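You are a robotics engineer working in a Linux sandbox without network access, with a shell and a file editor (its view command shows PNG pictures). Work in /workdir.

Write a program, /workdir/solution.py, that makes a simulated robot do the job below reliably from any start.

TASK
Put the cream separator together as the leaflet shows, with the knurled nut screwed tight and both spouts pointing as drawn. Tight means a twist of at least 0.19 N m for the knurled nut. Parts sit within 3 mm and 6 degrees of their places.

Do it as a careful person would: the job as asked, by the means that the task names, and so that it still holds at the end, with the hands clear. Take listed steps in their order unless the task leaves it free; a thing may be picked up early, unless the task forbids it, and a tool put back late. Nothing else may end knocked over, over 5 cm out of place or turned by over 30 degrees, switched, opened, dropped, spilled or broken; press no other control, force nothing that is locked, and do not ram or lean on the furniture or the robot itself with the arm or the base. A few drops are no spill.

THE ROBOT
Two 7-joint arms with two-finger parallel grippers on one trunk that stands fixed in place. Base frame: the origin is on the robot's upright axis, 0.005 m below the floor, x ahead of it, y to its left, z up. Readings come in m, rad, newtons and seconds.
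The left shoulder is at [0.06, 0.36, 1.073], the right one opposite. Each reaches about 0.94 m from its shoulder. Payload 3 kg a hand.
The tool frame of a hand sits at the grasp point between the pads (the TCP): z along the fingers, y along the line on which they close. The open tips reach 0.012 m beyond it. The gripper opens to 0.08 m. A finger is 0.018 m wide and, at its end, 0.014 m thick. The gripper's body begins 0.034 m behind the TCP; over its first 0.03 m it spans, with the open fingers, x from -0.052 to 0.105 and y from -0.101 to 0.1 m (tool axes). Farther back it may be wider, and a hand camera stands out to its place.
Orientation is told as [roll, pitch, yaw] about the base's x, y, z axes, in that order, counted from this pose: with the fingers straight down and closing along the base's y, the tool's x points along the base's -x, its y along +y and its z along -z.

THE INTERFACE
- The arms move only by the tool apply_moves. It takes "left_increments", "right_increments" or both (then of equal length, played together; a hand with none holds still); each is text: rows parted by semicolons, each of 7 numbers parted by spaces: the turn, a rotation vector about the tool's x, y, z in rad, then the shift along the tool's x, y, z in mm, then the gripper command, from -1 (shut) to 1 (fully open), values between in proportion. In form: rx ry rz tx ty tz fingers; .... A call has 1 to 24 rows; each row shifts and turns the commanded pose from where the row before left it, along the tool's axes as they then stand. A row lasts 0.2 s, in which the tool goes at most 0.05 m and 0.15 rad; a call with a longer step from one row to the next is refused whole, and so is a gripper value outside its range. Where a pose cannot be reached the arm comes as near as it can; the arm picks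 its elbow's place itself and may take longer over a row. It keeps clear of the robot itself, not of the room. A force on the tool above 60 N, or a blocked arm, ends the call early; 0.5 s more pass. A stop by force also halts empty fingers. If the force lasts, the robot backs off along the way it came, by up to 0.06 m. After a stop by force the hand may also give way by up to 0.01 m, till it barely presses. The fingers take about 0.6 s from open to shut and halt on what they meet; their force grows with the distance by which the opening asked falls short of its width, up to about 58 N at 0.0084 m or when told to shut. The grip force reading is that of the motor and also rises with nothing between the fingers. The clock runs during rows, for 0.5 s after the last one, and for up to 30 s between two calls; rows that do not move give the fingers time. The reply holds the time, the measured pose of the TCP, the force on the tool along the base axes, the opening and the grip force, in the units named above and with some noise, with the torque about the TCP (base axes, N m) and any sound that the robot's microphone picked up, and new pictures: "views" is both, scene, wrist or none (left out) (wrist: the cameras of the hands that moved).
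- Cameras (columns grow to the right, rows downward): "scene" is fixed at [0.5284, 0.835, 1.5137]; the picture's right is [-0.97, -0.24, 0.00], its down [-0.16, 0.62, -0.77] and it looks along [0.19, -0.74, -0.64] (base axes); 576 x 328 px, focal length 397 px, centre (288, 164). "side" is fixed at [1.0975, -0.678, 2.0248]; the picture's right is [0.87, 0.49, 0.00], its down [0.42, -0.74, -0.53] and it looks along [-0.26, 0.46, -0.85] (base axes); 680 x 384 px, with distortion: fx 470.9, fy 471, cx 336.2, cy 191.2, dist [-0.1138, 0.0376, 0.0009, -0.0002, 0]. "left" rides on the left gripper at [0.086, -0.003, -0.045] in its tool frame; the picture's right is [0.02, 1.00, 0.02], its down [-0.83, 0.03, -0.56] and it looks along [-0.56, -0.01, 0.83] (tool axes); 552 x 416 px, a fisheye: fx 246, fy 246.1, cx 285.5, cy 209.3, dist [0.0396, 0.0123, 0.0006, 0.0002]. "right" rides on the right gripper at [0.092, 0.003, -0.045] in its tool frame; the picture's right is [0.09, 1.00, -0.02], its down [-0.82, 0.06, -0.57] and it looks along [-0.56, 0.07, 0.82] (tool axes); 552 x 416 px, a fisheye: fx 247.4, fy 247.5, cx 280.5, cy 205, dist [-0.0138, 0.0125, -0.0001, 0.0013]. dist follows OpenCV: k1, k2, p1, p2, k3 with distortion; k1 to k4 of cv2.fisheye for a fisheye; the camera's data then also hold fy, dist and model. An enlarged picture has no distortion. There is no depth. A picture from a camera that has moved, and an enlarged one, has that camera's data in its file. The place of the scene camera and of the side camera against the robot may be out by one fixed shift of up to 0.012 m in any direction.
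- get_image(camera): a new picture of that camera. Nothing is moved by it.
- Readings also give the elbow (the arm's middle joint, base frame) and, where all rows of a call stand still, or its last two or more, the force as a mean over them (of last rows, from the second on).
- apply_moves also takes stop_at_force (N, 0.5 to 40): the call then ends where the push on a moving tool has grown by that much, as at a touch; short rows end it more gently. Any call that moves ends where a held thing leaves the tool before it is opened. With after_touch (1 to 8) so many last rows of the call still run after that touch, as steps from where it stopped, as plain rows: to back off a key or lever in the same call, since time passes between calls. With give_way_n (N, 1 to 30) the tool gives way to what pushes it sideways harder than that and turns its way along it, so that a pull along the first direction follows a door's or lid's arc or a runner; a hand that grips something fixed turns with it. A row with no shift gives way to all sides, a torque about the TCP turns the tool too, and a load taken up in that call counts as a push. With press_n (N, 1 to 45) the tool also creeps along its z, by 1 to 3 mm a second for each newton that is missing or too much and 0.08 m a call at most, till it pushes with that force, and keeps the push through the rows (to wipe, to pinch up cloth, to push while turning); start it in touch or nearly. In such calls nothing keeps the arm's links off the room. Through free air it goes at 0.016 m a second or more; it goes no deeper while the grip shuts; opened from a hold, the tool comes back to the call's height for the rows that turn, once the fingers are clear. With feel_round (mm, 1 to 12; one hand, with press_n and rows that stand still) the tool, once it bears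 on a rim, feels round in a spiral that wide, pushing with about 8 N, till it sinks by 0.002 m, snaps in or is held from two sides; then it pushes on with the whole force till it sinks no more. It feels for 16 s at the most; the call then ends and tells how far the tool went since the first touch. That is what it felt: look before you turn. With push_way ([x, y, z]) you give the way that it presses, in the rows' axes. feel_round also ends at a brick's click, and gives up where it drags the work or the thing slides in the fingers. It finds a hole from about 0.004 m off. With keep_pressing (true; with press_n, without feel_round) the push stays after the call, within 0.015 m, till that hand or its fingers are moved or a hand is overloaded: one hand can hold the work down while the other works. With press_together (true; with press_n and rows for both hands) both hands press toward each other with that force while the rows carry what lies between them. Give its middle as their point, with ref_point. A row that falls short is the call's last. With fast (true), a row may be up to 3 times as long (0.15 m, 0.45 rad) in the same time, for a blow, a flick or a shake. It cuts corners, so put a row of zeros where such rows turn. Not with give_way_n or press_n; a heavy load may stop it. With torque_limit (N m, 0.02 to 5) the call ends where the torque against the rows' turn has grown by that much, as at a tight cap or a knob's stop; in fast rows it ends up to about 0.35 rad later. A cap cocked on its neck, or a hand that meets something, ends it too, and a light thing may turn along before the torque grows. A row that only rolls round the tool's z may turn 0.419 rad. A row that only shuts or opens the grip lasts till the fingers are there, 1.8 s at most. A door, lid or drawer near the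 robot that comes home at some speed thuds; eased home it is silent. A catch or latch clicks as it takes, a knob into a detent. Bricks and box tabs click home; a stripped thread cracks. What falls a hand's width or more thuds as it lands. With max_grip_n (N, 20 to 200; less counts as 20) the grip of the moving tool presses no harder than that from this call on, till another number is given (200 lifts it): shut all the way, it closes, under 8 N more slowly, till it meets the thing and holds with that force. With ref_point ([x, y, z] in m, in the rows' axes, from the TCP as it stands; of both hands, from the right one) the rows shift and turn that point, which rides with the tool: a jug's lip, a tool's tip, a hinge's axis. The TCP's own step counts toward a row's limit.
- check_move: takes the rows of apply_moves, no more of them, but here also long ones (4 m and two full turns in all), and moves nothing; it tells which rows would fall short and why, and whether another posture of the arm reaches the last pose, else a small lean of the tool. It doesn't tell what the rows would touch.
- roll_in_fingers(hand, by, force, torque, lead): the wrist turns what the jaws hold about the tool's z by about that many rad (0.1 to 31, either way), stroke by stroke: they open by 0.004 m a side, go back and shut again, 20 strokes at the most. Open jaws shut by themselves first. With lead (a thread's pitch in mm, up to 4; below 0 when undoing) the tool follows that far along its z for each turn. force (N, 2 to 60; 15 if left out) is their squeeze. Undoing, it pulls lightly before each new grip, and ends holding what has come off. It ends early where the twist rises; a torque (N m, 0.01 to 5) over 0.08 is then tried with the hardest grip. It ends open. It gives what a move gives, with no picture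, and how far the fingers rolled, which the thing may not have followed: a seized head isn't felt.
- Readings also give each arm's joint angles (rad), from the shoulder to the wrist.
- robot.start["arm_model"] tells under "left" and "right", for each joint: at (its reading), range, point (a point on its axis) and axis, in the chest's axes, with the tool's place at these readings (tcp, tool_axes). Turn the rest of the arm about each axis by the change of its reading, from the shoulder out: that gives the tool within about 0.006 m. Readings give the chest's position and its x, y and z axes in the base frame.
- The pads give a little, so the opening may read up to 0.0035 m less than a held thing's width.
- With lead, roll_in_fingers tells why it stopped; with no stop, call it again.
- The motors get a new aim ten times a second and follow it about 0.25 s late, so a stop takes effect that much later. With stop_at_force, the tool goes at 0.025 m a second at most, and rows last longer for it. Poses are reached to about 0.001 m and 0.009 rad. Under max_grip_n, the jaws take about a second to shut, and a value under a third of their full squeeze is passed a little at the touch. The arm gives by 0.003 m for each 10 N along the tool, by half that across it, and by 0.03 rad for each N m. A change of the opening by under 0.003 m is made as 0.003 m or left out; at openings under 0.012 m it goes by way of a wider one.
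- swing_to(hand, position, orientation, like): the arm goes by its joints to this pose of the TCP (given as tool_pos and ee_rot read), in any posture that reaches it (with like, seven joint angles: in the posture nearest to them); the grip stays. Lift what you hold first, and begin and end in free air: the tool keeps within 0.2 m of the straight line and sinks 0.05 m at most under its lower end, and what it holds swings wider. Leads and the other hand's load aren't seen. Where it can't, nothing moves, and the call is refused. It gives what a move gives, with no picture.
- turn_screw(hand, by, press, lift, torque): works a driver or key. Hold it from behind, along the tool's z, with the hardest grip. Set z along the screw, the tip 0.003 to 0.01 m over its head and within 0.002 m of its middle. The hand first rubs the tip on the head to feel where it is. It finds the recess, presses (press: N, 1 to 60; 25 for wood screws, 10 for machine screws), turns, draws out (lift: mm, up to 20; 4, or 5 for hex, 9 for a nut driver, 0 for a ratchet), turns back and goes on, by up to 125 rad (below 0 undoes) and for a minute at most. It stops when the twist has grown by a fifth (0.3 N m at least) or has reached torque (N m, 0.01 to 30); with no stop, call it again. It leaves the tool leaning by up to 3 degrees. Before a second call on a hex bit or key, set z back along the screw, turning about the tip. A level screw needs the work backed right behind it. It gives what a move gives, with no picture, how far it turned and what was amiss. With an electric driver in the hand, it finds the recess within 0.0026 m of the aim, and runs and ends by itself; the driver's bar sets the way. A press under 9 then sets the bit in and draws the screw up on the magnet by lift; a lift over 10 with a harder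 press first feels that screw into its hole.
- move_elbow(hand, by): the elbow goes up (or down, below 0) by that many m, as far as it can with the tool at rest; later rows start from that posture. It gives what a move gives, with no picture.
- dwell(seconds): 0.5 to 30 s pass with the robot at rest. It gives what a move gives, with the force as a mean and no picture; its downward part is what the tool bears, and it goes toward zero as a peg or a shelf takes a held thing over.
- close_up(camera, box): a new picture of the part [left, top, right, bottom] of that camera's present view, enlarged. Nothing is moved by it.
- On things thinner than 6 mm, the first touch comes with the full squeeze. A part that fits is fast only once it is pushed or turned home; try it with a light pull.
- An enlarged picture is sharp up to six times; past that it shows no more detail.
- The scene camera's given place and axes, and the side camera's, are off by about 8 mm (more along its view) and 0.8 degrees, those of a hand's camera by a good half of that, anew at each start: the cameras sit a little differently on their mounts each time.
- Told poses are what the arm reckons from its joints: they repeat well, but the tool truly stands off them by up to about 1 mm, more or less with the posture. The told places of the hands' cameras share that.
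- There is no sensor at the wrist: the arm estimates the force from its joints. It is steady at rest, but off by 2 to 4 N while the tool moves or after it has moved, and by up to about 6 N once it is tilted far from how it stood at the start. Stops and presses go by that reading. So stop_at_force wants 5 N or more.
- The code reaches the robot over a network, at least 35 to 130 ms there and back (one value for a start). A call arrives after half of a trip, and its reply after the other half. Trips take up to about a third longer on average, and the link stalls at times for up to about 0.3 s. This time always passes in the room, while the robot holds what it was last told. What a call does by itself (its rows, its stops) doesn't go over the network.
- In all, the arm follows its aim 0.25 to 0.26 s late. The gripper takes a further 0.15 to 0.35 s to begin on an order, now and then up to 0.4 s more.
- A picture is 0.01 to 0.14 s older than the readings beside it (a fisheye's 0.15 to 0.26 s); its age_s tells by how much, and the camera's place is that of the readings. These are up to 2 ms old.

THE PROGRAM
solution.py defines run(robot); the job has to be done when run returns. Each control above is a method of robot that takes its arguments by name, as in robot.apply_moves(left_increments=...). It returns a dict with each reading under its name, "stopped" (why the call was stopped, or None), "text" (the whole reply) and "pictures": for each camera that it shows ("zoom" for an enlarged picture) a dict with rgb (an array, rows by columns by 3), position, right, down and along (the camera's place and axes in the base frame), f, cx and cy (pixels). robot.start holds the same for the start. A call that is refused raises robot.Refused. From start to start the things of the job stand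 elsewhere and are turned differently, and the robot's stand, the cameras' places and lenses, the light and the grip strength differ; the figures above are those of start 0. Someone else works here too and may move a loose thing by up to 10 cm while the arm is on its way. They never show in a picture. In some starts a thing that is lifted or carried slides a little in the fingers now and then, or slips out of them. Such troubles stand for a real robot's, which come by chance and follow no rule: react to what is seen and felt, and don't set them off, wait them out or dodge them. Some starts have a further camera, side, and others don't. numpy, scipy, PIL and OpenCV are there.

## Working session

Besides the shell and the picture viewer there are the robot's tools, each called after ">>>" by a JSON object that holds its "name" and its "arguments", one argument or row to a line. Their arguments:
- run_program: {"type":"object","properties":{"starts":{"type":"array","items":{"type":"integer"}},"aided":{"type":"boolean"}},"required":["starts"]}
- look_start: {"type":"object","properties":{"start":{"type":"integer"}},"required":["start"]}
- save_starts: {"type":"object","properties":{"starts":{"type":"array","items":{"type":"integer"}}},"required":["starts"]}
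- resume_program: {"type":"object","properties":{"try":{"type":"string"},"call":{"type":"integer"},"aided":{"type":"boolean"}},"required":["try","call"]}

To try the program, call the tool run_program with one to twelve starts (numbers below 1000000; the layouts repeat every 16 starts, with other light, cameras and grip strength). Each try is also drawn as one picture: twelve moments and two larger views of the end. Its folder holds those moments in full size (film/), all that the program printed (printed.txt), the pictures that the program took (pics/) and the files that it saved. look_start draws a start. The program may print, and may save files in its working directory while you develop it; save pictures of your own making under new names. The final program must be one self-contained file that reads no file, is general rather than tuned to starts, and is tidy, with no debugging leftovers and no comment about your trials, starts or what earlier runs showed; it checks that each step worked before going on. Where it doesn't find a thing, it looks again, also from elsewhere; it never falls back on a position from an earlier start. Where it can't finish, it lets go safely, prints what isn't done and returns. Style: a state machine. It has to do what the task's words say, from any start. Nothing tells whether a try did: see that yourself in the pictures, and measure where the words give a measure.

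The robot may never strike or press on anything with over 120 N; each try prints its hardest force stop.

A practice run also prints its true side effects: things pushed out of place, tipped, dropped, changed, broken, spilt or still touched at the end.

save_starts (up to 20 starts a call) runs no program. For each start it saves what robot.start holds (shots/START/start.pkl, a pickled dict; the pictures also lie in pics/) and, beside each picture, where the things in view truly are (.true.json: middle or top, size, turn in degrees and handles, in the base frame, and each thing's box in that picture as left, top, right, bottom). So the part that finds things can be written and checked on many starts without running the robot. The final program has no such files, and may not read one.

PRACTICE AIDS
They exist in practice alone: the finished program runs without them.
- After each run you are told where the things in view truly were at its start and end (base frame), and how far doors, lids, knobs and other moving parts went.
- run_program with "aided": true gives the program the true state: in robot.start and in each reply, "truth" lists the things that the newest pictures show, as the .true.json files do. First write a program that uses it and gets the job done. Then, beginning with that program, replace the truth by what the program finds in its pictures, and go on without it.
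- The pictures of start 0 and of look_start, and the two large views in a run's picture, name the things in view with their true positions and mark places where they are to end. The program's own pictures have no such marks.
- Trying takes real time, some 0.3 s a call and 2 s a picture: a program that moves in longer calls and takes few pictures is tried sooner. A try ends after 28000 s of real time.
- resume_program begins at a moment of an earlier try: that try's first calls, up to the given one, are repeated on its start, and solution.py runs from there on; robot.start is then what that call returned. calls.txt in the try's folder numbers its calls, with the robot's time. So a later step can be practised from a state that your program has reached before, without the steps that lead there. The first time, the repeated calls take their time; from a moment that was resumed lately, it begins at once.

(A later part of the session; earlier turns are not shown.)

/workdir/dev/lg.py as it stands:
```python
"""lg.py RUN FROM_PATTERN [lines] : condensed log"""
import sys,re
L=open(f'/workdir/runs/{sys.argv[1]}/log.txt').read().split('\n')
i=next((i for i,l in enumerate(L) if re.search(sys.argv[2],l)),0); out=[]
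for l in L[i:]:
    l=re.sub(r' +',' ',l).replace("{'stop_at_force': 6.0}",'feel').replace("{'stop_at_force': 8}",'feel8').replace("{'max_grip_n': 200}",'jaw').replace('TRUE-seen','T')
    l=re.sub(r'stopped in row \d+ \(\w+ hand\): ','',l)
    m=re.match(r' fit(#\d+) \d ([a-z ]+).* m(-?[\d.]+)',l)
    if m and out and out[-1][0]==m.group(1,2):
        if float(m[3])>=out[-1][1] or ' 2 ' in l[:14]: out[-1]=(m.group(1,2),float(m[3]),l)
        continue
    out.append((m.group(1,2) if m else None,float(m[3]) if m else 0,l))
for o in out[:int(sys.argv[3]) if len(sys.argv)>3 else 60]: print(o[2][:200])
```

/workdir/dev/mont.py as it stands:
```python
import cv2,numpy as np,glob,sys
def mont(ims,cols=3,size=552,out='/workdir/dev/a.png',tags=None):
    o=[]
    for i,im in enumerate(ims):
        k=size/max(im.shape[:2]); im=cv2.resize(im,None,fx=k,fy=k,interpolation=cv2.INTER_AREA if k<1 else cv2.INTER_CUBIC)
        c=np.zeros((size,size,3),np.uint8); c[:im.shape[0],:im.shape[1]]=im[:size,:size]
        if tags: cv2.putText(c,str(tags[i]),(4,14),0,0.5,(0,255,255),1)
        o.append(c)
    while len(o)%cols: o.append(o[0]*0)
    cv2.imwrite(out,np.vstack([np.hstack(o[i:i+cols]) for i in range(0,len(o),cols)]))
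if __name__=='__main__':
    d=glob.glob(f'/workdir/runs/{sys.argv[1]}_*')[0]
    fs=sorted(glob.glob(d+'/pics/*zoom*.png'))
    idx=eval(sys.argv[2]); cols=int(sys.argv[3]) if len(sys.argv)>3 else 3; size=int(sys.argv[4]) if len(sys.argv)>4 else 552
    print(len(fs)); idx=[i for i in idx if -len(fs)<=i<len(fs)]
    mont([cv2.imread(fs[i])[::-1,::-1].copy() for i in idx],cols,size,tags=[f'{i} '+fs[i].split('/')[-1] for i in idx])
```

```bash
cd /workdir/runs && for s in 0 5 7; do grep -E "true scale|cal |ROW|PRINT|Trace" 023_start$s/log.txt; python3 ../dev/lg.py 023_start$s "line_up bowl b" 16 | sed '/choose/,$d'; python3 ../dev/lg.py 023_start$s "line_up bowl h" 4; done; grep feel_round 023_start0/log.txt | head -3 | cut -c1-420
```

```text
true scale 0.997 table 0.745
    cal [-3.6 -1.  -8. ] [ 3.3 -4.8 -5.2] [725.2  -2.9 744.8] s 0.9983 err 0.49 [70 64 59 59 62 61 59 62]
    cal [-3.5 -0.9 -8. ] [ 3.5 -5.4 -5.4] [725.2  -2.9 744.8] s 0.9980 err 0.51 [70 64 59 59 62 61 59 62 73 67]
    cal [-2.4  0.6  3.1] [ 1.4 -0.9  3.6] [725.5  -3.1 744.3] s 0.9969 err 0.52 [72 60 64 56 51 49 65 56]
    cal [-2.3  1.7  2.2] [ 2.5 -1.5  3.4] [725.5  -3.1 745.6] s 0.9967 err 0.58 [72 60 64 56 51 49 65 56 71 78]
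ROW 0 0 [  0.   -0.1 103.9] [-0.3 -0.3 84.3]
ROW 0.7 0 [  1.1   0.4 104.7] [ 1.1  0.3 85.4]
ROW 0 0.7 [ -0.6   1.2 104.1] [ 0.3  1.  84.3]
ROW -0.7 0 [ -1.2   0.6 104.4] [-0.5  0.7 84.9]
ROW 0 -0.7 [  0.2  -0.6 103.5] [ 0.7 -0.2 85.3]
ROW 1.5 0 [  2.1  -0.  104.8] [ 1.9  0.2 88.6] 14N [ 2.1  0.3 88.4] round [ 0.5 -0.5 79.3] 13.0
ROW 0 1.5 [  0.8   1.9 103.8] [ 0.7  1.9 98.9] round [-1.1  0.1 87.3] 5.3
ROW -1.5 0 [ -1.4  -0.  104.2] [-1.6 -0.1 87.3] 14N [-1.5 -0.  87.3] round [ 0.   3.1 87.4] 5.6
ROW 0 -1.5 [  0.1  -1.4 103.8] [ 0.4 -1.4 86.9]
@73 t133 r139 line_up bowl bottom right
 fit#74 1 bowl bottom [724.3 -4.5 857.3] h-1.5 t1.2 m0.68 T [0.1 0.1 0.7] yaw -93.0 tilt 0 z [0.858, 0.932]
 fit#75 1 base [725. -2.9 744.8] h0.0 t0.0 m0.60 
 in hand: shift [ 1.5 -0.1 0.8] turn [ 0. 1.2 -0.3]
@75 t133 r143 lower bowl bottom right
 #80 feel [725.6 -2.6 873.2] F [-0.1, -1.4, 1.4] Tz 0.13 o 0.0198 34.7 touch
@80 t140 r149 let_go bowl bottom right
 #81 jaw [725.6 -2.6 873.3] F [0.2, -1.3, 1.7] Tz 0.13 o 0.0319 0.0 
@82 t142 r151 check bowl bottom right
 fit#84 1 bowl bottom [725.1 -3. 816. ] h-2.6 t0.6 m0.73 T [-0.4 -0.3 1.1] yaw -93.0 tilt 0 z [0.817, 0.891]
@96 t160 r169 line_up bowl hood right
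 fit#97 1 bowl hood [724.6 -2.9 915.6] h13.2 t0.3 m0.79 T [ 0.2 -0.1 0.4] yaw -78.0 tilt 0 z [0.915, 0.966]
 fit#98 1 bowl bottom [724.9 -2.9 816.7] h-1.5 t0.0 m0.56 T [ 0.1 -0.1 0.4] yaw -93.0 tilt 0 z [0.817, 0.891]
 in hand: shift [-0.1 -0.1 -0.4] turn [-0. 0.1 0.2]
true scale 0.923 table 0.749
    cal [-0.1  0.6  3.3] [1.2 3.7 2.7] [ 680.8 -192.7  749.6] s 0.9239 err 0.59 [74 65 68 66 48 57 67 67]
    cal [-0.2  0.4  3.5] [1.  3.9 2.8] [ 680.8 -192.7  749.4] s 0.9238 err 0.58 [74 65 68 66 48 57 67 67 72 69]
    cal [ 3.1 -1.5 -3.1] [8.8 0.2 1.2] [ 681.5 -190.9  749.8] s 0.9246 err 0.49 [65 59 59 58 59 58 64 58]
    cal [ 2.8 -1.6 -2.9] [8.9 1.  1.5] [ 681.5 -190.9  749.5] s 0.9246 err 0.49 [65 59 59 58 59 58 64 58 67 79]
PRINT check: the bowl bottom isn't seen on its seat
PRINT look_for: the bowl bottom wasn't found
PRINT look_for: the bowl bottom wasn't found
PRINT choose: the bowl bottom can't be reached
PRINT look_for: the bowl bottom wasn't found
PRINT look_for: the bowl bottom wasn't found
ROW 0 0 [  0.2  -0.3 103.8] [ 0.1 -0.1 85.2]
ROW 0.7 0 [  0.4  -0.7 104.3] [ 0.4 -0.3 85. ]
ROW 0 0.7 [  0.2   0.6 104.1] [-0.9  0.7 83.9]
ROW -0.7 0 [ -0.6   0.2 104.1] [-0.3 -0.4 85.1]
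ROW 0 -0.7 [ -0.7  -1.4 103.7] [-0.5 -1.  84.7]
ROW 1.5 0 [  2.6  -0.1 103.9] [  2.9   0.2 100. ] 14N [ 2.9  0.2 99.6] round [-0.5  1.6 87.7] 5.7
ROW 0 1.5 [  0.1   1.6 103.9] [ 0.7  1.8 87.9] round [ 2.5 -0.8 79.4] 12.3
ROW -1.5 0 [ -1.8   0.5 103.7] [-1.1 -0.5 87.3] 14N [-1.1 -0.5 87.3] round [-1.1  0.4 86.8] 8.0
ROW 0 -1.5 [  0.1  -1.5 104. ] [-0.7 -1.2 86.4]
@72 t133 r145 line_up bowl bottom right
 fit#73 1 bowl bottom [ 681.5 -193.3 853.9] h14.1 t1.0 m0.67 T [-0.1 1.9 -0.1] yaw -121.0 tilt 1 z [0.853, 0.923]
 fit#74 1 base [ 680.9 -192.7 749.4] h0.0 t0.0 m0.64 
 in hand: shift [-0.2 -0.7 -0.2] turn [1. 0.6 1.1]
@74 t133 r150 lower bowl bottom right
 #78 feel [ 680.6 -193.7 879.8] F [-0.1, -0.5, -1.5] Tz 0.04 o 0.0168 38.1 touch
@78 t139 r155 find_flats bowl bottom right
 #79 {'stop_at_force': 14} [ 680.6 -193.7 879.8] F [-0.4, -0.2, -1.0] Tz 0.04 o 0.0168 38.1 touch
 #83 {'stop_at_force': 14} [ 680.4 -193.6 879.9] F [-1.4, 2.2, -1.5] Tz -0.07 o 0.0168 38.1 touch
 #89 {'stop_at_force': 14} [ 680.2 -193.6 880.1] F [-1.6, -0.1, -0.5] Tz 0.02 o 0.0169 37.8 touch
 #95 {'stop_at_force': 14} [ 680.1 -193.4 879.9] F [-1.4, 1.4, -1.5] Tz 0.03 o 0.0169 38.3 touch
 #101 {'stop_at_force': 14} [ 680.3 -193. 869.3] F [-1.2, 0.8, -0.9] Tz 0.14 o 0.0169 38.2 
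@101 t164 r192 let_go bowl bottom right
 #102 jaw [ 682.9 -196.8 868.4] F [5.7, -3.3, -3.5] Tz -0.14 o 0.0297 0.0 
@103 t166 r195 check bowl bottom right
 fit#105 1 bowl bottom [ 687.8 -194. 821.3] h-25.7 t1.4 m0.12 T [-43. -7.8 99.5] yaw -160.0 tilt 2 z [0.92, 0.991]
@281 t511 r597 line_up bowl hood right
 fit#282 1 bowl hood [ 681.7 -192.8 906.6] h-15.1 t0.6 m0.84 T [-0.5 1.7 -0.7] yaw -115.0 tilt 0 z [0.906, 0.953]
 fit#283 1 bowl bottom [ 680.6 -192.8 815.9] h-9.9 t0.0 m0.63 T [-0.6 1.8 -0.1] yaw 132.0 tilt 0 z [0.815, 0.884]
 in hand: shift [-0.6 -0.2 0.4] turn [ 0.2 -0.5 0.2]
true scale 0.983 table 0.737
    cal [ 4.2 -3.5 -3.1] [3.8 8.4 1.3] [ 734.1 -119.5  736.5] s 0.9856 err 0.90 [70 61 62 62 61 56 65 65]
    cal [ 4.3 -2.8 -3.5] [4.7 7.6 0.9] [ 734.2 -119.5  737.2] s 0.9852 err 0.91 [70 61 62 62 61 56 65 65 73 61]
    cal [ 1.7 -0.   9. ] [ 8.  -2.9 -1.2] [ 734.1 -119.8  738. ] s 0.9849 err 0.64 [67 58 60 56 48 57 59 54]
    cal [ 1.7 -0.2  9.8] [ 8.9 -2.7 -1.4] [ 734.2 -119.9  737.4] s 0.9839 err 0.63 [67 58 60 56 48 57 59 54 67 84]
ROW 0 0 [  0.3  -0.3 103.5] [ 0.4 -0.3 84.8]
ROW 0.7 0 [  0.3  -0.3 104.2] [ 1.2 -0.1 85.1]
ROW 0 0.7 [  0.2   0.8 104.3] [ 0.2  0.5 84.9]
ROW -0.7 0 [ -0.5  -0.1 104. ] [-0.1  0.  84.6]
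ROW 0 -0.7 [ -0.1  -1.5 104.2] [-0.  -1.5 85. ]
ROW 1.5 0 [  2.1  -0.6 103.8] [ 1.7 -0.2 89.1] 14N [ 1.7 -0.2 89.1] round [ 0.8 -1.6 79.9] 6.0
ROW 0 1.5 [  0.1   1.6 104.3] [ 0.2  1.3 84.5]
ROW -1.5 0 [ -2.7  -0.2 104.5] [-1.7 -0.  87.7] 14N [-1.2 -0.  87.5] round [ 0.5  1.3 79.4] 5.4
ROW 0 -1.5 [ -0.9  -1.5 103.5] [-0.4 -1.6 84.2]
@74 t139 r145 line_up bowl bottom right
 fit#75 1 bowl bottom [ 733. -119.5 848.1] h16.1 t0.9 m0.61 T [ 0.4 0.4 -0.6] yaw -75.0 tilt 0 z [0.848, 0.921]
 fit#76 1 base [ 734.3 -119.4 737.2] h0.0 t0.0 m0.57 
 in hand: shift [ 1.3 0.2 -0.1] turn [-0.1 1. 0.1]
@76 t139 r150 lower bowl bottom right
 #81 feel [ 735.8 -118.6 879.8] F [1.7, -0.7, 0.3] Tz 0.0 o 0.0194 40.2 touch
@81 t146 r155 find_flats bowl bottom right
 #82 {'stop_at_force': 14} [ 734.7 -119.2 876.5] F [1.3, 0.0, 1.3] Tz 0.01 o 0.0194 39.9 touch
 #88 {'stop_at_force': 14} [ 734.5 -118.8 876.1] F [0.2, -1.1, 0.7] Tz -0.07 o 0.0194 39.9 touch
 #94 {'stop_at_force': 14} [ 734.5 -118.8 875.8] F [-0.5, -0.6, 1.4] Tz -0.04 o 0.0194 40.3 touch
 #99 {'stop_at_force': 14} [ 734.3 -119.1 863.8] F [-0.3, 0.5, -0.3] Tz -0.01 o 0.0194 40.2 
@99 t167 r177 let_go bowl bottom right
 #100 jaw [ 734.3 -119.1 864. ] F [0.3, 0.6, 0.6] Tz 0.03 o 0.0315 0.1 
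@101 t169 r178 check bowl bottom right
 fit#103 1 bowl bottom [ 733.8 -119.8 807.3] h48.3 t0.5 m0.72 T [ 0. -0.4 0.3] yaw -45.0 tilt 0 z [0.808, 0.881]
@112 t185 r194 line_up bowl hood right
 fit#113 1 bowl hood [ 733.6 -120. 905.7] h-14.2 t0.2 m0.85 T [ 0.4 -0.1 -0.3] yaw -131.0 tilt 0 z [0.905, 0.954]
 fit#114 1 bowl bottom [ 734.1 -119.2 808.2] h46.3 t0.0 m0.65 T [-0.1 -0.8 -0.6] yaw -45.0 tilt 0 z [0.808, 0.881]
 in hand: shift [ 0. -0. -0.9] turn [0.1 0. 0.3]
      #137  {'press_n': 10, 'push_way': [0.15085300824804623, 0.0010419244602751017, 0.9885556556390406], 'feel_round': 3} [726.6  -3.8 872.4] F [0.1, -0.5, 3.0] Tz 0.07 o 0.0347 35.0 the right tool went since the first touch: [0.0001, -0.0014, -0.0091] | stopped in row 2 (right hand): it sank and bears again, or is held from two sides; the commanded pose is now the measured one
      #144  {'press_n': 10, 'push_way': [0.15085300824804623, 0.0010419244602751017, 0.9885556556390406], 'feel_round': 3} [723.8  -2.9 880.4] F [1.7, -0.8, 2.8] Tz 0.28 o 0.0347 35.1 the right tool went since the first touch: [-0.0021, -0.0021, -0.0117] | stopped in row 2 (right hand): it sank and bears again, or is held from two sides; the commanded pose is now the measured one
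      #150  {'press_n': 10, 'push_way': [0.15085300824804623, 0.0010419244602751017, 0.9885556556390406], 'feel_round': 3} [724.6   0.  880.5] F [0.1, -1.8, 0.8] Tz 0.33 o 0.0347 35.0 the right tool went since the first touch: [0.001, 0.003, 0.0002] | stopped in row 2 (right hand): it sank and bears again, or is held from two sides; the commanded pose is now the measured one
```

```bash
cd /workdir/dev && python3 lg.py 023_start5 "take bowl b" 4; python3 lg.py 023_start5 "@103" 75 | grep -v "^ [a-z ]* \[.*m0" | cut -c1-170; python3 show.py 023_start5 "[73,105,107,109]" 4 450 raw
```

```text
@66 t124 r135 take bowl bottom right
 #69 feel8 [ 750.8 -287. 802.2] F [0.5, 0.4, -0.8] Tz 0.02 o 0.0348 0.1 
 #70 {'max_grip_n': 40} [ 750.8 -287. 802.2] F [0.2, 0.7, -0.1] Tz 0.0 o 0.0168 38.2 
@71 t131 r141 carry bowl bottom right
@103 t166 r195 check bowl bottom right
 fit#105 1 bowl bottom [ 687.8 -194. 821.3] h-25.7 t1.4 m0.12 T [-43. -7.8 99.5] yaw -160.0 tilt 2 z [0.92, 0.991]
 fit#107 1 bowl bottom [ 685.2 -191.6 818.9] h-43.4 t4.8 m0.12 T [-42. -11.7 102.1] yaw -155.0 tilt 2 z [0.919, 0.991]
 fit#109 1 bowl bottom [ 681. -200.5 817.4] h-33.5 t8.1 m0.14 T [-29.6 37.7 103.7] yaw 137.0 tilt 2 z [0.92, 0.99]
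PRINT check: the bowl bottom isn't seen on its seat
@109 t175 r211 recover bowl bottom right
@111 t178 r214 look_for bowl bottom right
 fit#113 1 bowl bottom [ 671.9 -214.2 806.2] h-5.7 t13.5 m0.16 T [-34.9 32.6 116.5] yaw 171.0 tilt 2 z [0.92, 0.991]
PRINT look_for: the bowl bottom wasn't found
@132 t222 r284 recover bowl bottom left
@134 t225 r286 look_for bowl bottom left
 fit#137 1 bowl bottom [ 686.6 -169.1 816.2] h-34.9 t4.4 m0.14 T [-263.1 -318. 301.8] yaw 156.0 tilt 1 z [1.117, 1.187]
PRINT look_for: the bowl bottom wasn't found
@158 t282 r366 recover bowl bottom left
@160 t284 r368 survey bowl bottom left
@177 t320 r419 choose bowl bottom right
PRINT choose: the bowl bottom can't be reached
@177 t320 r419 recover bowl bottom right
@178 t323 r420 look_for bowl bottom right
PRINT look_for: the bowl bottom wasn't found
@197 t363 r458 recover bowl bottom left
@198 t365 r458 look_for bowl bottom left
PRINT look_for: the bowl bottom wasn't found
@218 t410 r497 recover bowl bottom left
@219 t412 r498 survey bowl bottom left
@236 t448 r533 choose bowl bottom right
 grip right yaw 23 lean 0.30 reach 0.016 room 0.012
@236 t448 r534 approach bowl bottom right
 fit#239 1 bowl bottom [658.1 217.5 748.7] h0.0 t0.0 m0.69 T [-1.1 1.5 0.1] yaw 142.0 tilt 0 z [0.749, 0.817]
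 fit#241 2 bowl bottom [657.8 217.4 749.4] h0.0 t0.0 m0.55 T [-0.8 1.6 -0.5] yaw 142.0 tilt 0 z [0.749, 0.817]
@241 t460 r543 take bowl bottom right
 #245 feel8 [657.9 216.8 804. ] F [-1.4, 1.4, -2.2] Tz 0.01 o 0.034 0.0 
 #246 {'max_grip_n': 40} [657.9 216.9 804. ] F [-1.5, 1.5, -2.4] Tz -0.01 o 0.0178 38.2 
@247 t468 r549 carry bowl bottom right
@248 t472 r554 line_up bowl bottom right
 fit#249 1 bowl bottom [ 681.8 -193.5 853. ] h-29.9 t0.4 m0.65 T [-1. 1.2 -0.2] yaw 112.0 tilt 0 z [0.853, 0.922]
 fit#250 1 base [ 680.8 -193. 749.4] h0.0 t0.0 m0.61 
 in hand: shift [-0.3 -0.1 0.7] turn [ 0.1 -0. 0.1]
@250 t472 r558 lower bowl bottom right
 #255 feel [ 680.6 -192.7 882.4] F [0.0, 0.7, -1.8] Tz 0.0 o 0.0177 38.1 touch
@255 t478 r564 find_flats bowl bottom right
 #256 {'stop_at_force': 14} [ 680.5 -192.7 882.4] F [0.1, 1.0, -1.3] Tz -0.06 o 0.0177 38.0 touch
 #262 {'stop_at_force': 14} [ 680.7 -192.9 881.9] F [-1.9, 1.3, 0.8] Tz -0.11 o 0.0177 38.4 touch
 #265 {'stop_at_force': 14} [ 680.9 -192.9 871.6] F [-0.9, 2.1, -0.9] Tz -0.09 o 0.0177 38.3 
@265 t490 r578 let_go bowl bottom right
 #266 jaw [ 681.1 -193. 871.4] F [-0.8, 1.8, -0.1] Tz -0.1 o 0.0307 0.1 
@267 t492 r579 check bowl bottom right
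 fit#269 1 bowl bottom [ 680.5 -192.8 815.8] h-9.3 t0.5 m0.75 T [-0.8 1.7 -0. ] yaw 132.0 tilt 0 z [0.815, 0.884]
@269 t494 r582 choose bowl hood right
 grip right yaw 30 lean 0.00 reach 0.184 room 0.013
@269 t494 r582 approach bowl hood right
```

View /workdir/dev/a.png

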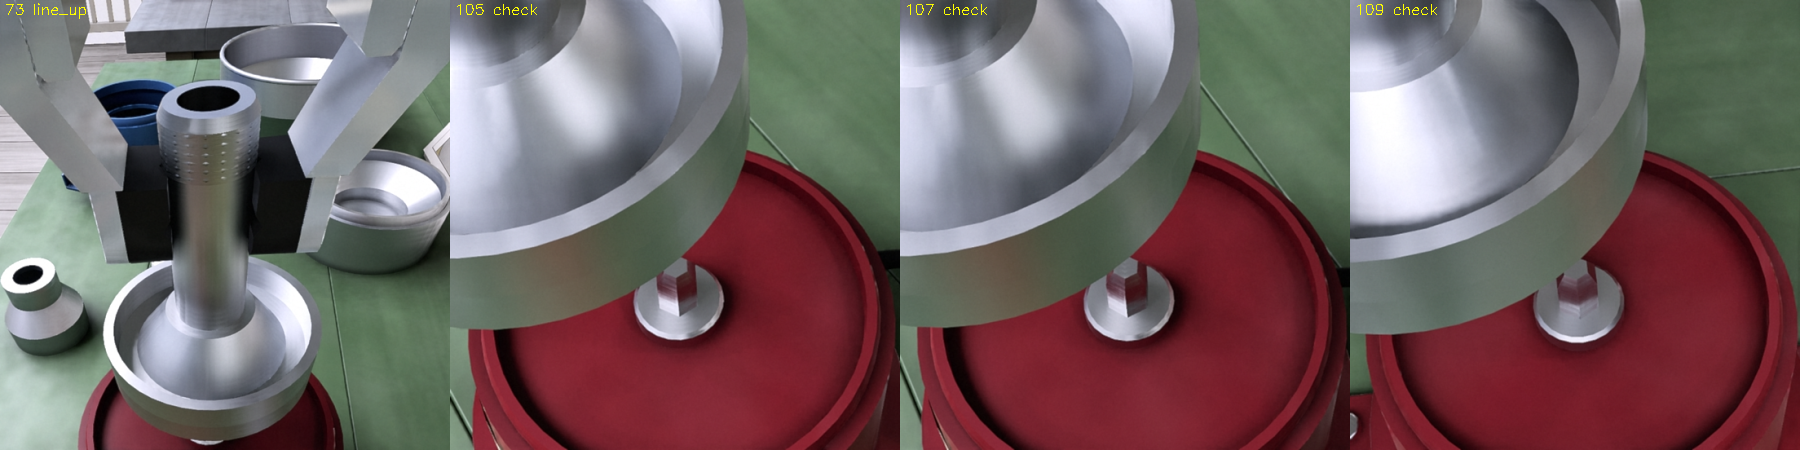

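```bash
cd /workdir/dev && wc -l src/*.py && cat src/10_geometry.py src/20_shapes.py
```

```text
  103 src/10_geometry.py
  231 src/20_shapes.py
  357 src/30_vision.py
  208 src/40_hand.py
  642 src/50_job.py
 1541 total
"""Puts the cream separator together as its leaflet shows.

The parts are found by matching their outlines to the edges in the hand cameras' pictures. A state
machine (class Assembly) takes them one by one: find, grip, carry, line up, seat, let go, check.
Lengths are in metres and poses are 4x4 matrices; only the drawings of the parts are in millimetres.
"""
import time
from dataclasses import dataclass, field
from functools import cached_property
from itertools import product

import cv2
import numpy as np
from scipy.spatial import Delaunay
from scipy.spatial.transform import Rotation

MM = 0.001
UP = np.array([0.0, 0.0, 1.0])


# ---------------------------------------------------------------------------------------------
# Poses
# ---------------------------------------------------------------------------------------------

def shift(x=0.0, y=0.0, z=0.0):
    pose = np.eye(4)
    pose[:3, 3] = x, y, z
    return pose


def turn(x=0.0, y=0.0, z=0.0):
    pose = np.eye(4)
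    pose[:3, :3] = cv2.Rodrigues(np.array([x, y, z], float))[0]
    return pose


FINGERS_DOWN = np.diag([-1.0, 1.0, -1.0, 1.0])
inverse = np.linalg.inv


def apply(pose, points):
    return np.asarray(points) @ pose[:3, :3].T + pose[:3, 3]


def place_of(pose):
    return pose[:3, 3].copy()


def turn_of(pose):
    return Rotation.from_matrix(pose[:3, :3]).as_rotvec()


def heading_of(pose):
    return np.arctan2(pose[1, 0], pose[0, 0])


def tilt_of(pose):
    return np.arccos(np.clip(pose[2, 2], -1, 1))


def standing(place, heading=0.0):
    return shift(*place) @ turn(z=heading)


def nudged(pose, by, about=None):
    """The pose shifted by by[:3] and turned by by[3:] about a point, all in the base's axes."""
    about = place_of(pose) if about is None else about
    return shift(*(about + by[:3])) @ turn(*by[3:]) @ shift(*-about) @ pose


def moved_in(frame, pose, by):
    """The pose shifted by by[:3] and turned by by[3:], along and about the axes of a frame."""
    return frame @ shift(*by[:3]) @ turn(*by[3:]) @ inverse(frame) @ pose


def between(first, second, share):
    step = np.r_[place_of(second) - place_of(first), turn_of(second @ inverse(first))]
    return nudged(first, share * step)


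def apart(first, second):
    """The distance of two poses as seen from above."""
    return np.linalg.norm(first[:2, 3] - second[:2, 3])


def wrapped(angle, period=2 * np.pi):
    return (angle + period / 2) % period - period / 2


def unit(vectors):
    return vectors / (np.linalg.norm(vectors, axis=-1, keepdims=True) + 1e-12)


def steps(span, step):
    """Values from -span to span."""
    count = int(round(span / step))
    return np.arange(-count, count + 1) * step


def grid(xs, ys, zs=(0.0,)):
    return np.stack(np.meshgrid(xs, ys, zs, indexing="ij"), -1).reshape(-1, 3)


# ---------------------------------------------------------------------------------------------
# Drawings of the parts (millimetres, z up from the foot, at nominal size)
# ---------------------------------------------------------------------------------------------

def circle(radius, z, rounding=0.0, y=0.0):
    """Samples of a circular edge, as rows of point, tangent and the edge's own radius."""
    count = int(np.clip(2.2 * radius, 20, 72))
    angle = np.arange(count) * 2 * np.pi / count
    cos, sin, zero = np.cos(angle), np.sin(angle), np.zeros(count)
    return np.stack([radius * cos, radius * sin + y, zero + z, -sin, cos, zero, zero + rounding], 1)


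def line(start, end, rounding=0.0):
    """Samples of a straight edge; with a rounding, of the two sides of a rod."""
    start, end = np.array(start, float), np.array(end, float)
    count = int(np.clip(np.linalg.norm(end - start) / 2, 4, 16))
    points = start + (np.arange(count)[:, None] + 0.5) / count * (end - start)
    return np.hstack([points, np.tile([*unit(end - start), rounding], (count, 1))])


def rounded_box(low, high, rounding):
    corners = grid(*zip(np.add(low, rounding), np.subtract(high, rounding)))
    return [line(a, b, rounding) for a, b in product(corners, corners)
            if (a != b).sum() == 1 and (b >= a).all()]


def channel(top):
    """The edges of a spout's open channel, which runs along x."""
    walls = [line((60, y, top), (123, y, top - 6.8), 1.2) for y in (-9.7, 9.7)]
    return walls + [line((60, y, top - 13), (123, y, top - 19.8)) for y in (-10.9, 10.9)]


def lip(shoulder):
    """The stepped rim that the next part fits over: its profile and its edges."""
    profile = [(57.5, 0), (53.8, 0), (53.8, 3.6), (52, 6), (49, 6)]
    profile = [(r, shoulder + z) for r, z in profile]
    return profile, [circle(*profile[i]) for i in (0, 3, 4)]


@dataclass(eq=False)
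class Shape:
    name: str
    colour: str
    profile: list                   # the turned body's section, as (radius, z)
    edges: list                     # what shows as an edge in a picture
    face: tuple                     # a circle (radius, z) on which the colour shows from above
    grip_z: float = 0.0             # height of the fingertips in the grip
    grip_width: float = 0.0
    grip_radius: float = 0.0        # above 0: too wide for the jaws, taken by its wall
    boxes: list = field(default_factory=list)   # what stands out of the turned body
    period: float = 0.0             # above 0: its heading matters, and repeats after this angle
    lean: float = 0.75              # how far the hand may lean when it holds the part

    @cached_property
    def samples(self):
        return np.vstack(self.edges)

    @cached_property
    def radius(self):
        return max(r for r, _ in self.profile)

    @cached_property
    def height(self):
        return max([z for _, z in self.profile] + [high[2] for _, high in self.boxes])

    @cached_property
    def extent(self):
        """The radius of a ball round its middle that holds all its edges."""
        return np.linalg.norm(self.samples[:, :3] - UP * self.height / 2, axis=1).max()

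    @cached_property
    def section(self):
        """The profile as a mask of ten cells a millimetre, made slightly thinner."""
        mask = np.zeros((int(10 * self.height) + 20, int(10 * self.radius) + 10), np.uint8)
        cv2.fillPoly(mask, [np.round(10 * np.add(self.profile, (0, 1))).astype(np.int32)], 1)
        return cv2.erode(mask, np.ones((7, 7), np.uint8)) > 0

    def contains(self, points):
        rows, columns = self.section.shape
        row = np.clip(10 * points[..., 2] + 10.5, 0, rows - 1).astype(int)
        column = np.clip(10 * np.hypot(points[..., 0], points[..., 1]) + 0.5, 0, columns - 1)
        inside = self.section[row, column.astype(int)]
        for low, high in self.boxes:
            core = np.clip(points, np.add(low, 2.5), np.subtract(high, 2.5))
            inside |= np.linalg.norm(points - core, axis=-1) < 2.3
        return inside


def make_shapes():
    base_lip, base_rim = lip(66)
    milk_lip, milk_rim = lip(46)
    cream_lip, cream_rim = lip(30)
    chamber_lip, chamber_rim = lip(40)
    handle = (-20, -6, 66), (20, 6, 82)
    return [
        Shape("base", "red",
              [(0, 0), (70, 0), (70, 8), (63, 14), *base_lip, (49, 66), (12, 66), (12, 70.5),
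               (5, 72), (5, 84), (3, 88), (0, 88)],
              [*base_rim, circle(49, 66), circle(12, 70.5), circle(70, 8), circle(70, 0)], (30, 66)),
        Shape("bowl bottom", "grey",
              [(0, 0), (33, 0), (33, 18), (30, 18), (30, 8.4), (24, 8.4), (14, 21), (10, 21),
               (10, 72.4), (8.8, 74), (5.8, 74), (5.8, 30), (0, 30)],
              [circle(5.8, 74), circle(8.8, 74), circle(33, 18), circle(30, 18), circle(24, 8.4),
               line((0, 0, 26), (0, 0, 70), 10)], (19, 14), 44, 20),
        Shape("rubber ring", "red", [(25, 0), (29.4, 0), (29.4, 3.6), (25, 3.6)],
              [circle(25, 3.6), circle(29.4, 3.6), circle(25, 0), circle(29.4, 0)],
              (27.2, 3.6), -1, 4.4, 26.6),
        Shape("cone disc", "grey", [(24, 0), (24, 3), (14, 16), (10.4, 16), (10.4, 13), (14, 13)],
              [circle(14, 16), circle(10.4, 16), circle(24, 3), circle(24, 0)],
              (12.2, 16), -3, 48),
        Shape("top disc", "red",
              [(24, 0), (24, 3), (14, 16), (14, 29), (10.4, 29), (10.4, 13), (14, 13)],
              [circle(14, 29), circle(10.4, 29), circle(24, 3), circle(24, 0), circle(14, 16)],
              (12.2, 29), 17.5, 28),
        Shape("bowl hood", "grey",
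              [(26, 0), (29, 0), (29, 18), (18, 34), (18, 50), (10.3, 50), (10.3, 46), (15, 46),
               (15, 33), (26, 17)],
              [circle(18, 50), circle(10.3, 50), circle(29, 18), circle(18, 34)],
              (14, 50), 35.5, 36),
        Shape("knurled nut", "yellow", [(10.2, 0), (16.8, 0), (16.8, 12), (10.2, 12)],
              [circle(10.2, 12), circle(16.8, 12), circle(16.8, 0)], (13.5, 12), 2, 33.6),
        Shape("milk spout", "blue",
              [(54.5, 0), (57.5, 0), *milk_lip, (49, 44), (54, 44), (54, 14), (38, 33), (35, 31),
               (54.5, 8)],
              [*milk_rim, circle(38, 33), circle(35, 31), circle(57.5, 0), *channel(35)],
              (53, 50), 41.5, 8.5, 53.2, [((57, -11, 16), (125, 11, 26))], 2 * np.pi),
        Shape("cream spout", "yellow",
              [(54.5, 0), (57.5, 0), *cream_lip, (49, 28), (54, 28), (54, 11), (20, 19.6),
               (20, 16.6), (54.5, 8)],
              [*cream_rim, circle(20, 19.6), circle(57.5, 0), *channel(28)],
              (53, 34), 21, 8.5, 53.2, [((57, -11, 9), (125, 11, 19))], 2 * np.pi),
        Shape("float chamber", "grey",
              [(54.5, 0), (57.5, 0), *chamber_lip, (49, 38), (30.6, 24), (30.6, 13.4), (4, 13.4),
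               (4, 9), (54.5, 9)],
              [*chamber_rim, circle(49, 38), circle(30.6, 24), circle(4, 13.4)],
              (40, 31), 41, 4.8, 51.4),
        Shape("float", "grey",
              [(0, 0), (26, 0), (26, 10.5), (24.5, 12), (7, 12), (7, 29), (6, 30), (0, 30)],
              [circle(25.8, 11), circle(7, 29), circle(25.8, 1.5)], (17, 12), 14, 14, lean=0.45),
        Shape("milk tank", "grey",
              [(54.5, 0), (57.5, 0), (57.5, 10), (85, 46), (85, 78), (82, 78), (82, 48),
               (53.6, 10.6), (12, 10.6), (12, 28), (7.8, 28), (6.4, 24), (6.4, 7), (54.5, 7)],
              [circle(83.5, 77, 2), circle(81.7, 48), circle(53.6, 10.6), circle(12, 28),
               circle(7.8, 28), circle(85, 46)], (68, 30), 56, 3.5, 83.5),
        Shape("tap plug", "red",
              [(0, 0), (6, 0), (6, 24), (9.5, 24), (9.5, 28), (5, 29), (5, 68), (0, 68)],
              [*rounded_box(*handle, 2.5), line((0, 0, 31), (0, 0, 65), 5), circle(9.5, 28),
               circle(9.5, 24), line((0, 0, 2), (0, 0, 23), 6)],
              (3, 82), 64, 12, 0, [handle], np.pi, 0.375),
    ]


BASE, BOWL, RING, DISC, TOP_DISC, HOOD, NUT, MILK, CREAM, CHAMBER, FLOAT, TANK, PLUG = make_shapes()
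BOLTS = Shape("bolt heads", "grey", BASE.profile, [circle(4.6, 7, y=y) for y in (-77, 77)], (30, 66),
              period=np.pi)
HOLDER = Shape("plug holder", "pale", [(6.6, 0), (12.5, 0), (12.5, 27), (6.6, 27)],
               [circle(6.6, 27), circle(12.5, 27), line((0, 0, 2), (0, 0, 25), 12.5)], (9.5, 27))
PLAN = Shape("leaflet's view from above", "red", [(0, 0), (86.5, 0), (0, 0.1)],
             [circle(86.5, 0), circle(81.5, 0),
              *(line((x, 0, 0), (x, y, 0)) for x in (-6.7, 6.7) for y in (-20, 20))],
             (3, 0), period=np.pi)


@dataclass(eq=False)
class Body:
    """A shape at a pose; size is the length in metres of one millimetre of its drawing."""
    shape: Shape
    pose: np.ndarray
    size: float
    match: float = 0.0              # how well the pictures bore it out, up to about 1

    @property
    def drawing(self):
        """Takes points of the drawing to the base frame."""
        return self.pose @ np.diag([self.size] * 3 + [1.0])

    @property
    def middle(self):
        return apply(self.drawing, UP * self.shape.height / 2)

    @property
    def radius(self):
        return self.shape.radius * self.size

    @property
    def extent(self):
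        return self.shape.extent * self.size

    @property
    def top(self):
        return self.pose[2, 3] + self.shape.height * self.size

    def at(self, pose, match=0.0):
        return Body(self.shape, pose, self.size, match)

    def hides(self, points, eye):
        """Which of the points it hides from the eye."""
        to_drawing = inverse(self.drawing)
        points, eye = apply(to_drawing, points), apply(to_drawing, eye)
        rays = unit(eye - points)
        reach = np.hypot(self.shape.extent, self.shape.height / 2)
        nearest = ((UP * self.shape.height / 2 - points) * rays).sum(1)
        along = np.maximum(nearest[:, None] + steps(reach, 0.8), 0.0)
        return self.shape.contains(points[:, None] + along[..., None] * rays[:, None]).any(1)


def finger_edges():
    """The edges of the wide open fingers that the hand's camera sees, in the tool frame."""
    ends = [((8.33, 49.47, -4.5), (8.33, 49.47, 8)), ((8.33, 54.36, -4.5), (8.33, 54.36, 7)),
            ((8.93, 56.2, -7), (10, 64.4, -21)), ((10, 66.47, -24), (10, 66.47, -32)),
            ((-8.33, 41, -5.66), (-8.33, 47, -5.66)), ((7.32, 41, 10.8), (7.32, 53, 10.8)),
            ((-8.93, 48.47, -7), (-10, 55.9, -20))]
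    return [line(*np.multiply(pair, (1, side, 1))) for pair in ends for side in (-1, 1)]


FINGERS = Shape("fingers", "grey", [(0, 0), (70, 0), (0, 0.1)], finger_edges(), (0, 0))
TIP = 0.0123                        # the fingertips stand this far beyond the TCP


def finger_boxes(opening):
    """The fingers and the gripper's body, as (low corner, high corner) in the tool frame."""
    boxes = [((-0.022, -0.103, -0.105), (0.022, 0.103, -0.034))]
    for side in (-1, 1):
        for inner, outer, back, front in ((0, 0.0145, -0.006, TIP), (0.009, 0.021, -0.016, -0.005),
                                          (0.011, 0.028, -0.036, -0.015)):
            near, far = sorted(side * (opening / 2 + y) for y in (inner, outer))
            half = 0.009 if inner == 0 else 0.011
            boxes.append(((-half, near, back), (half, far, front)))
    return boxes
```

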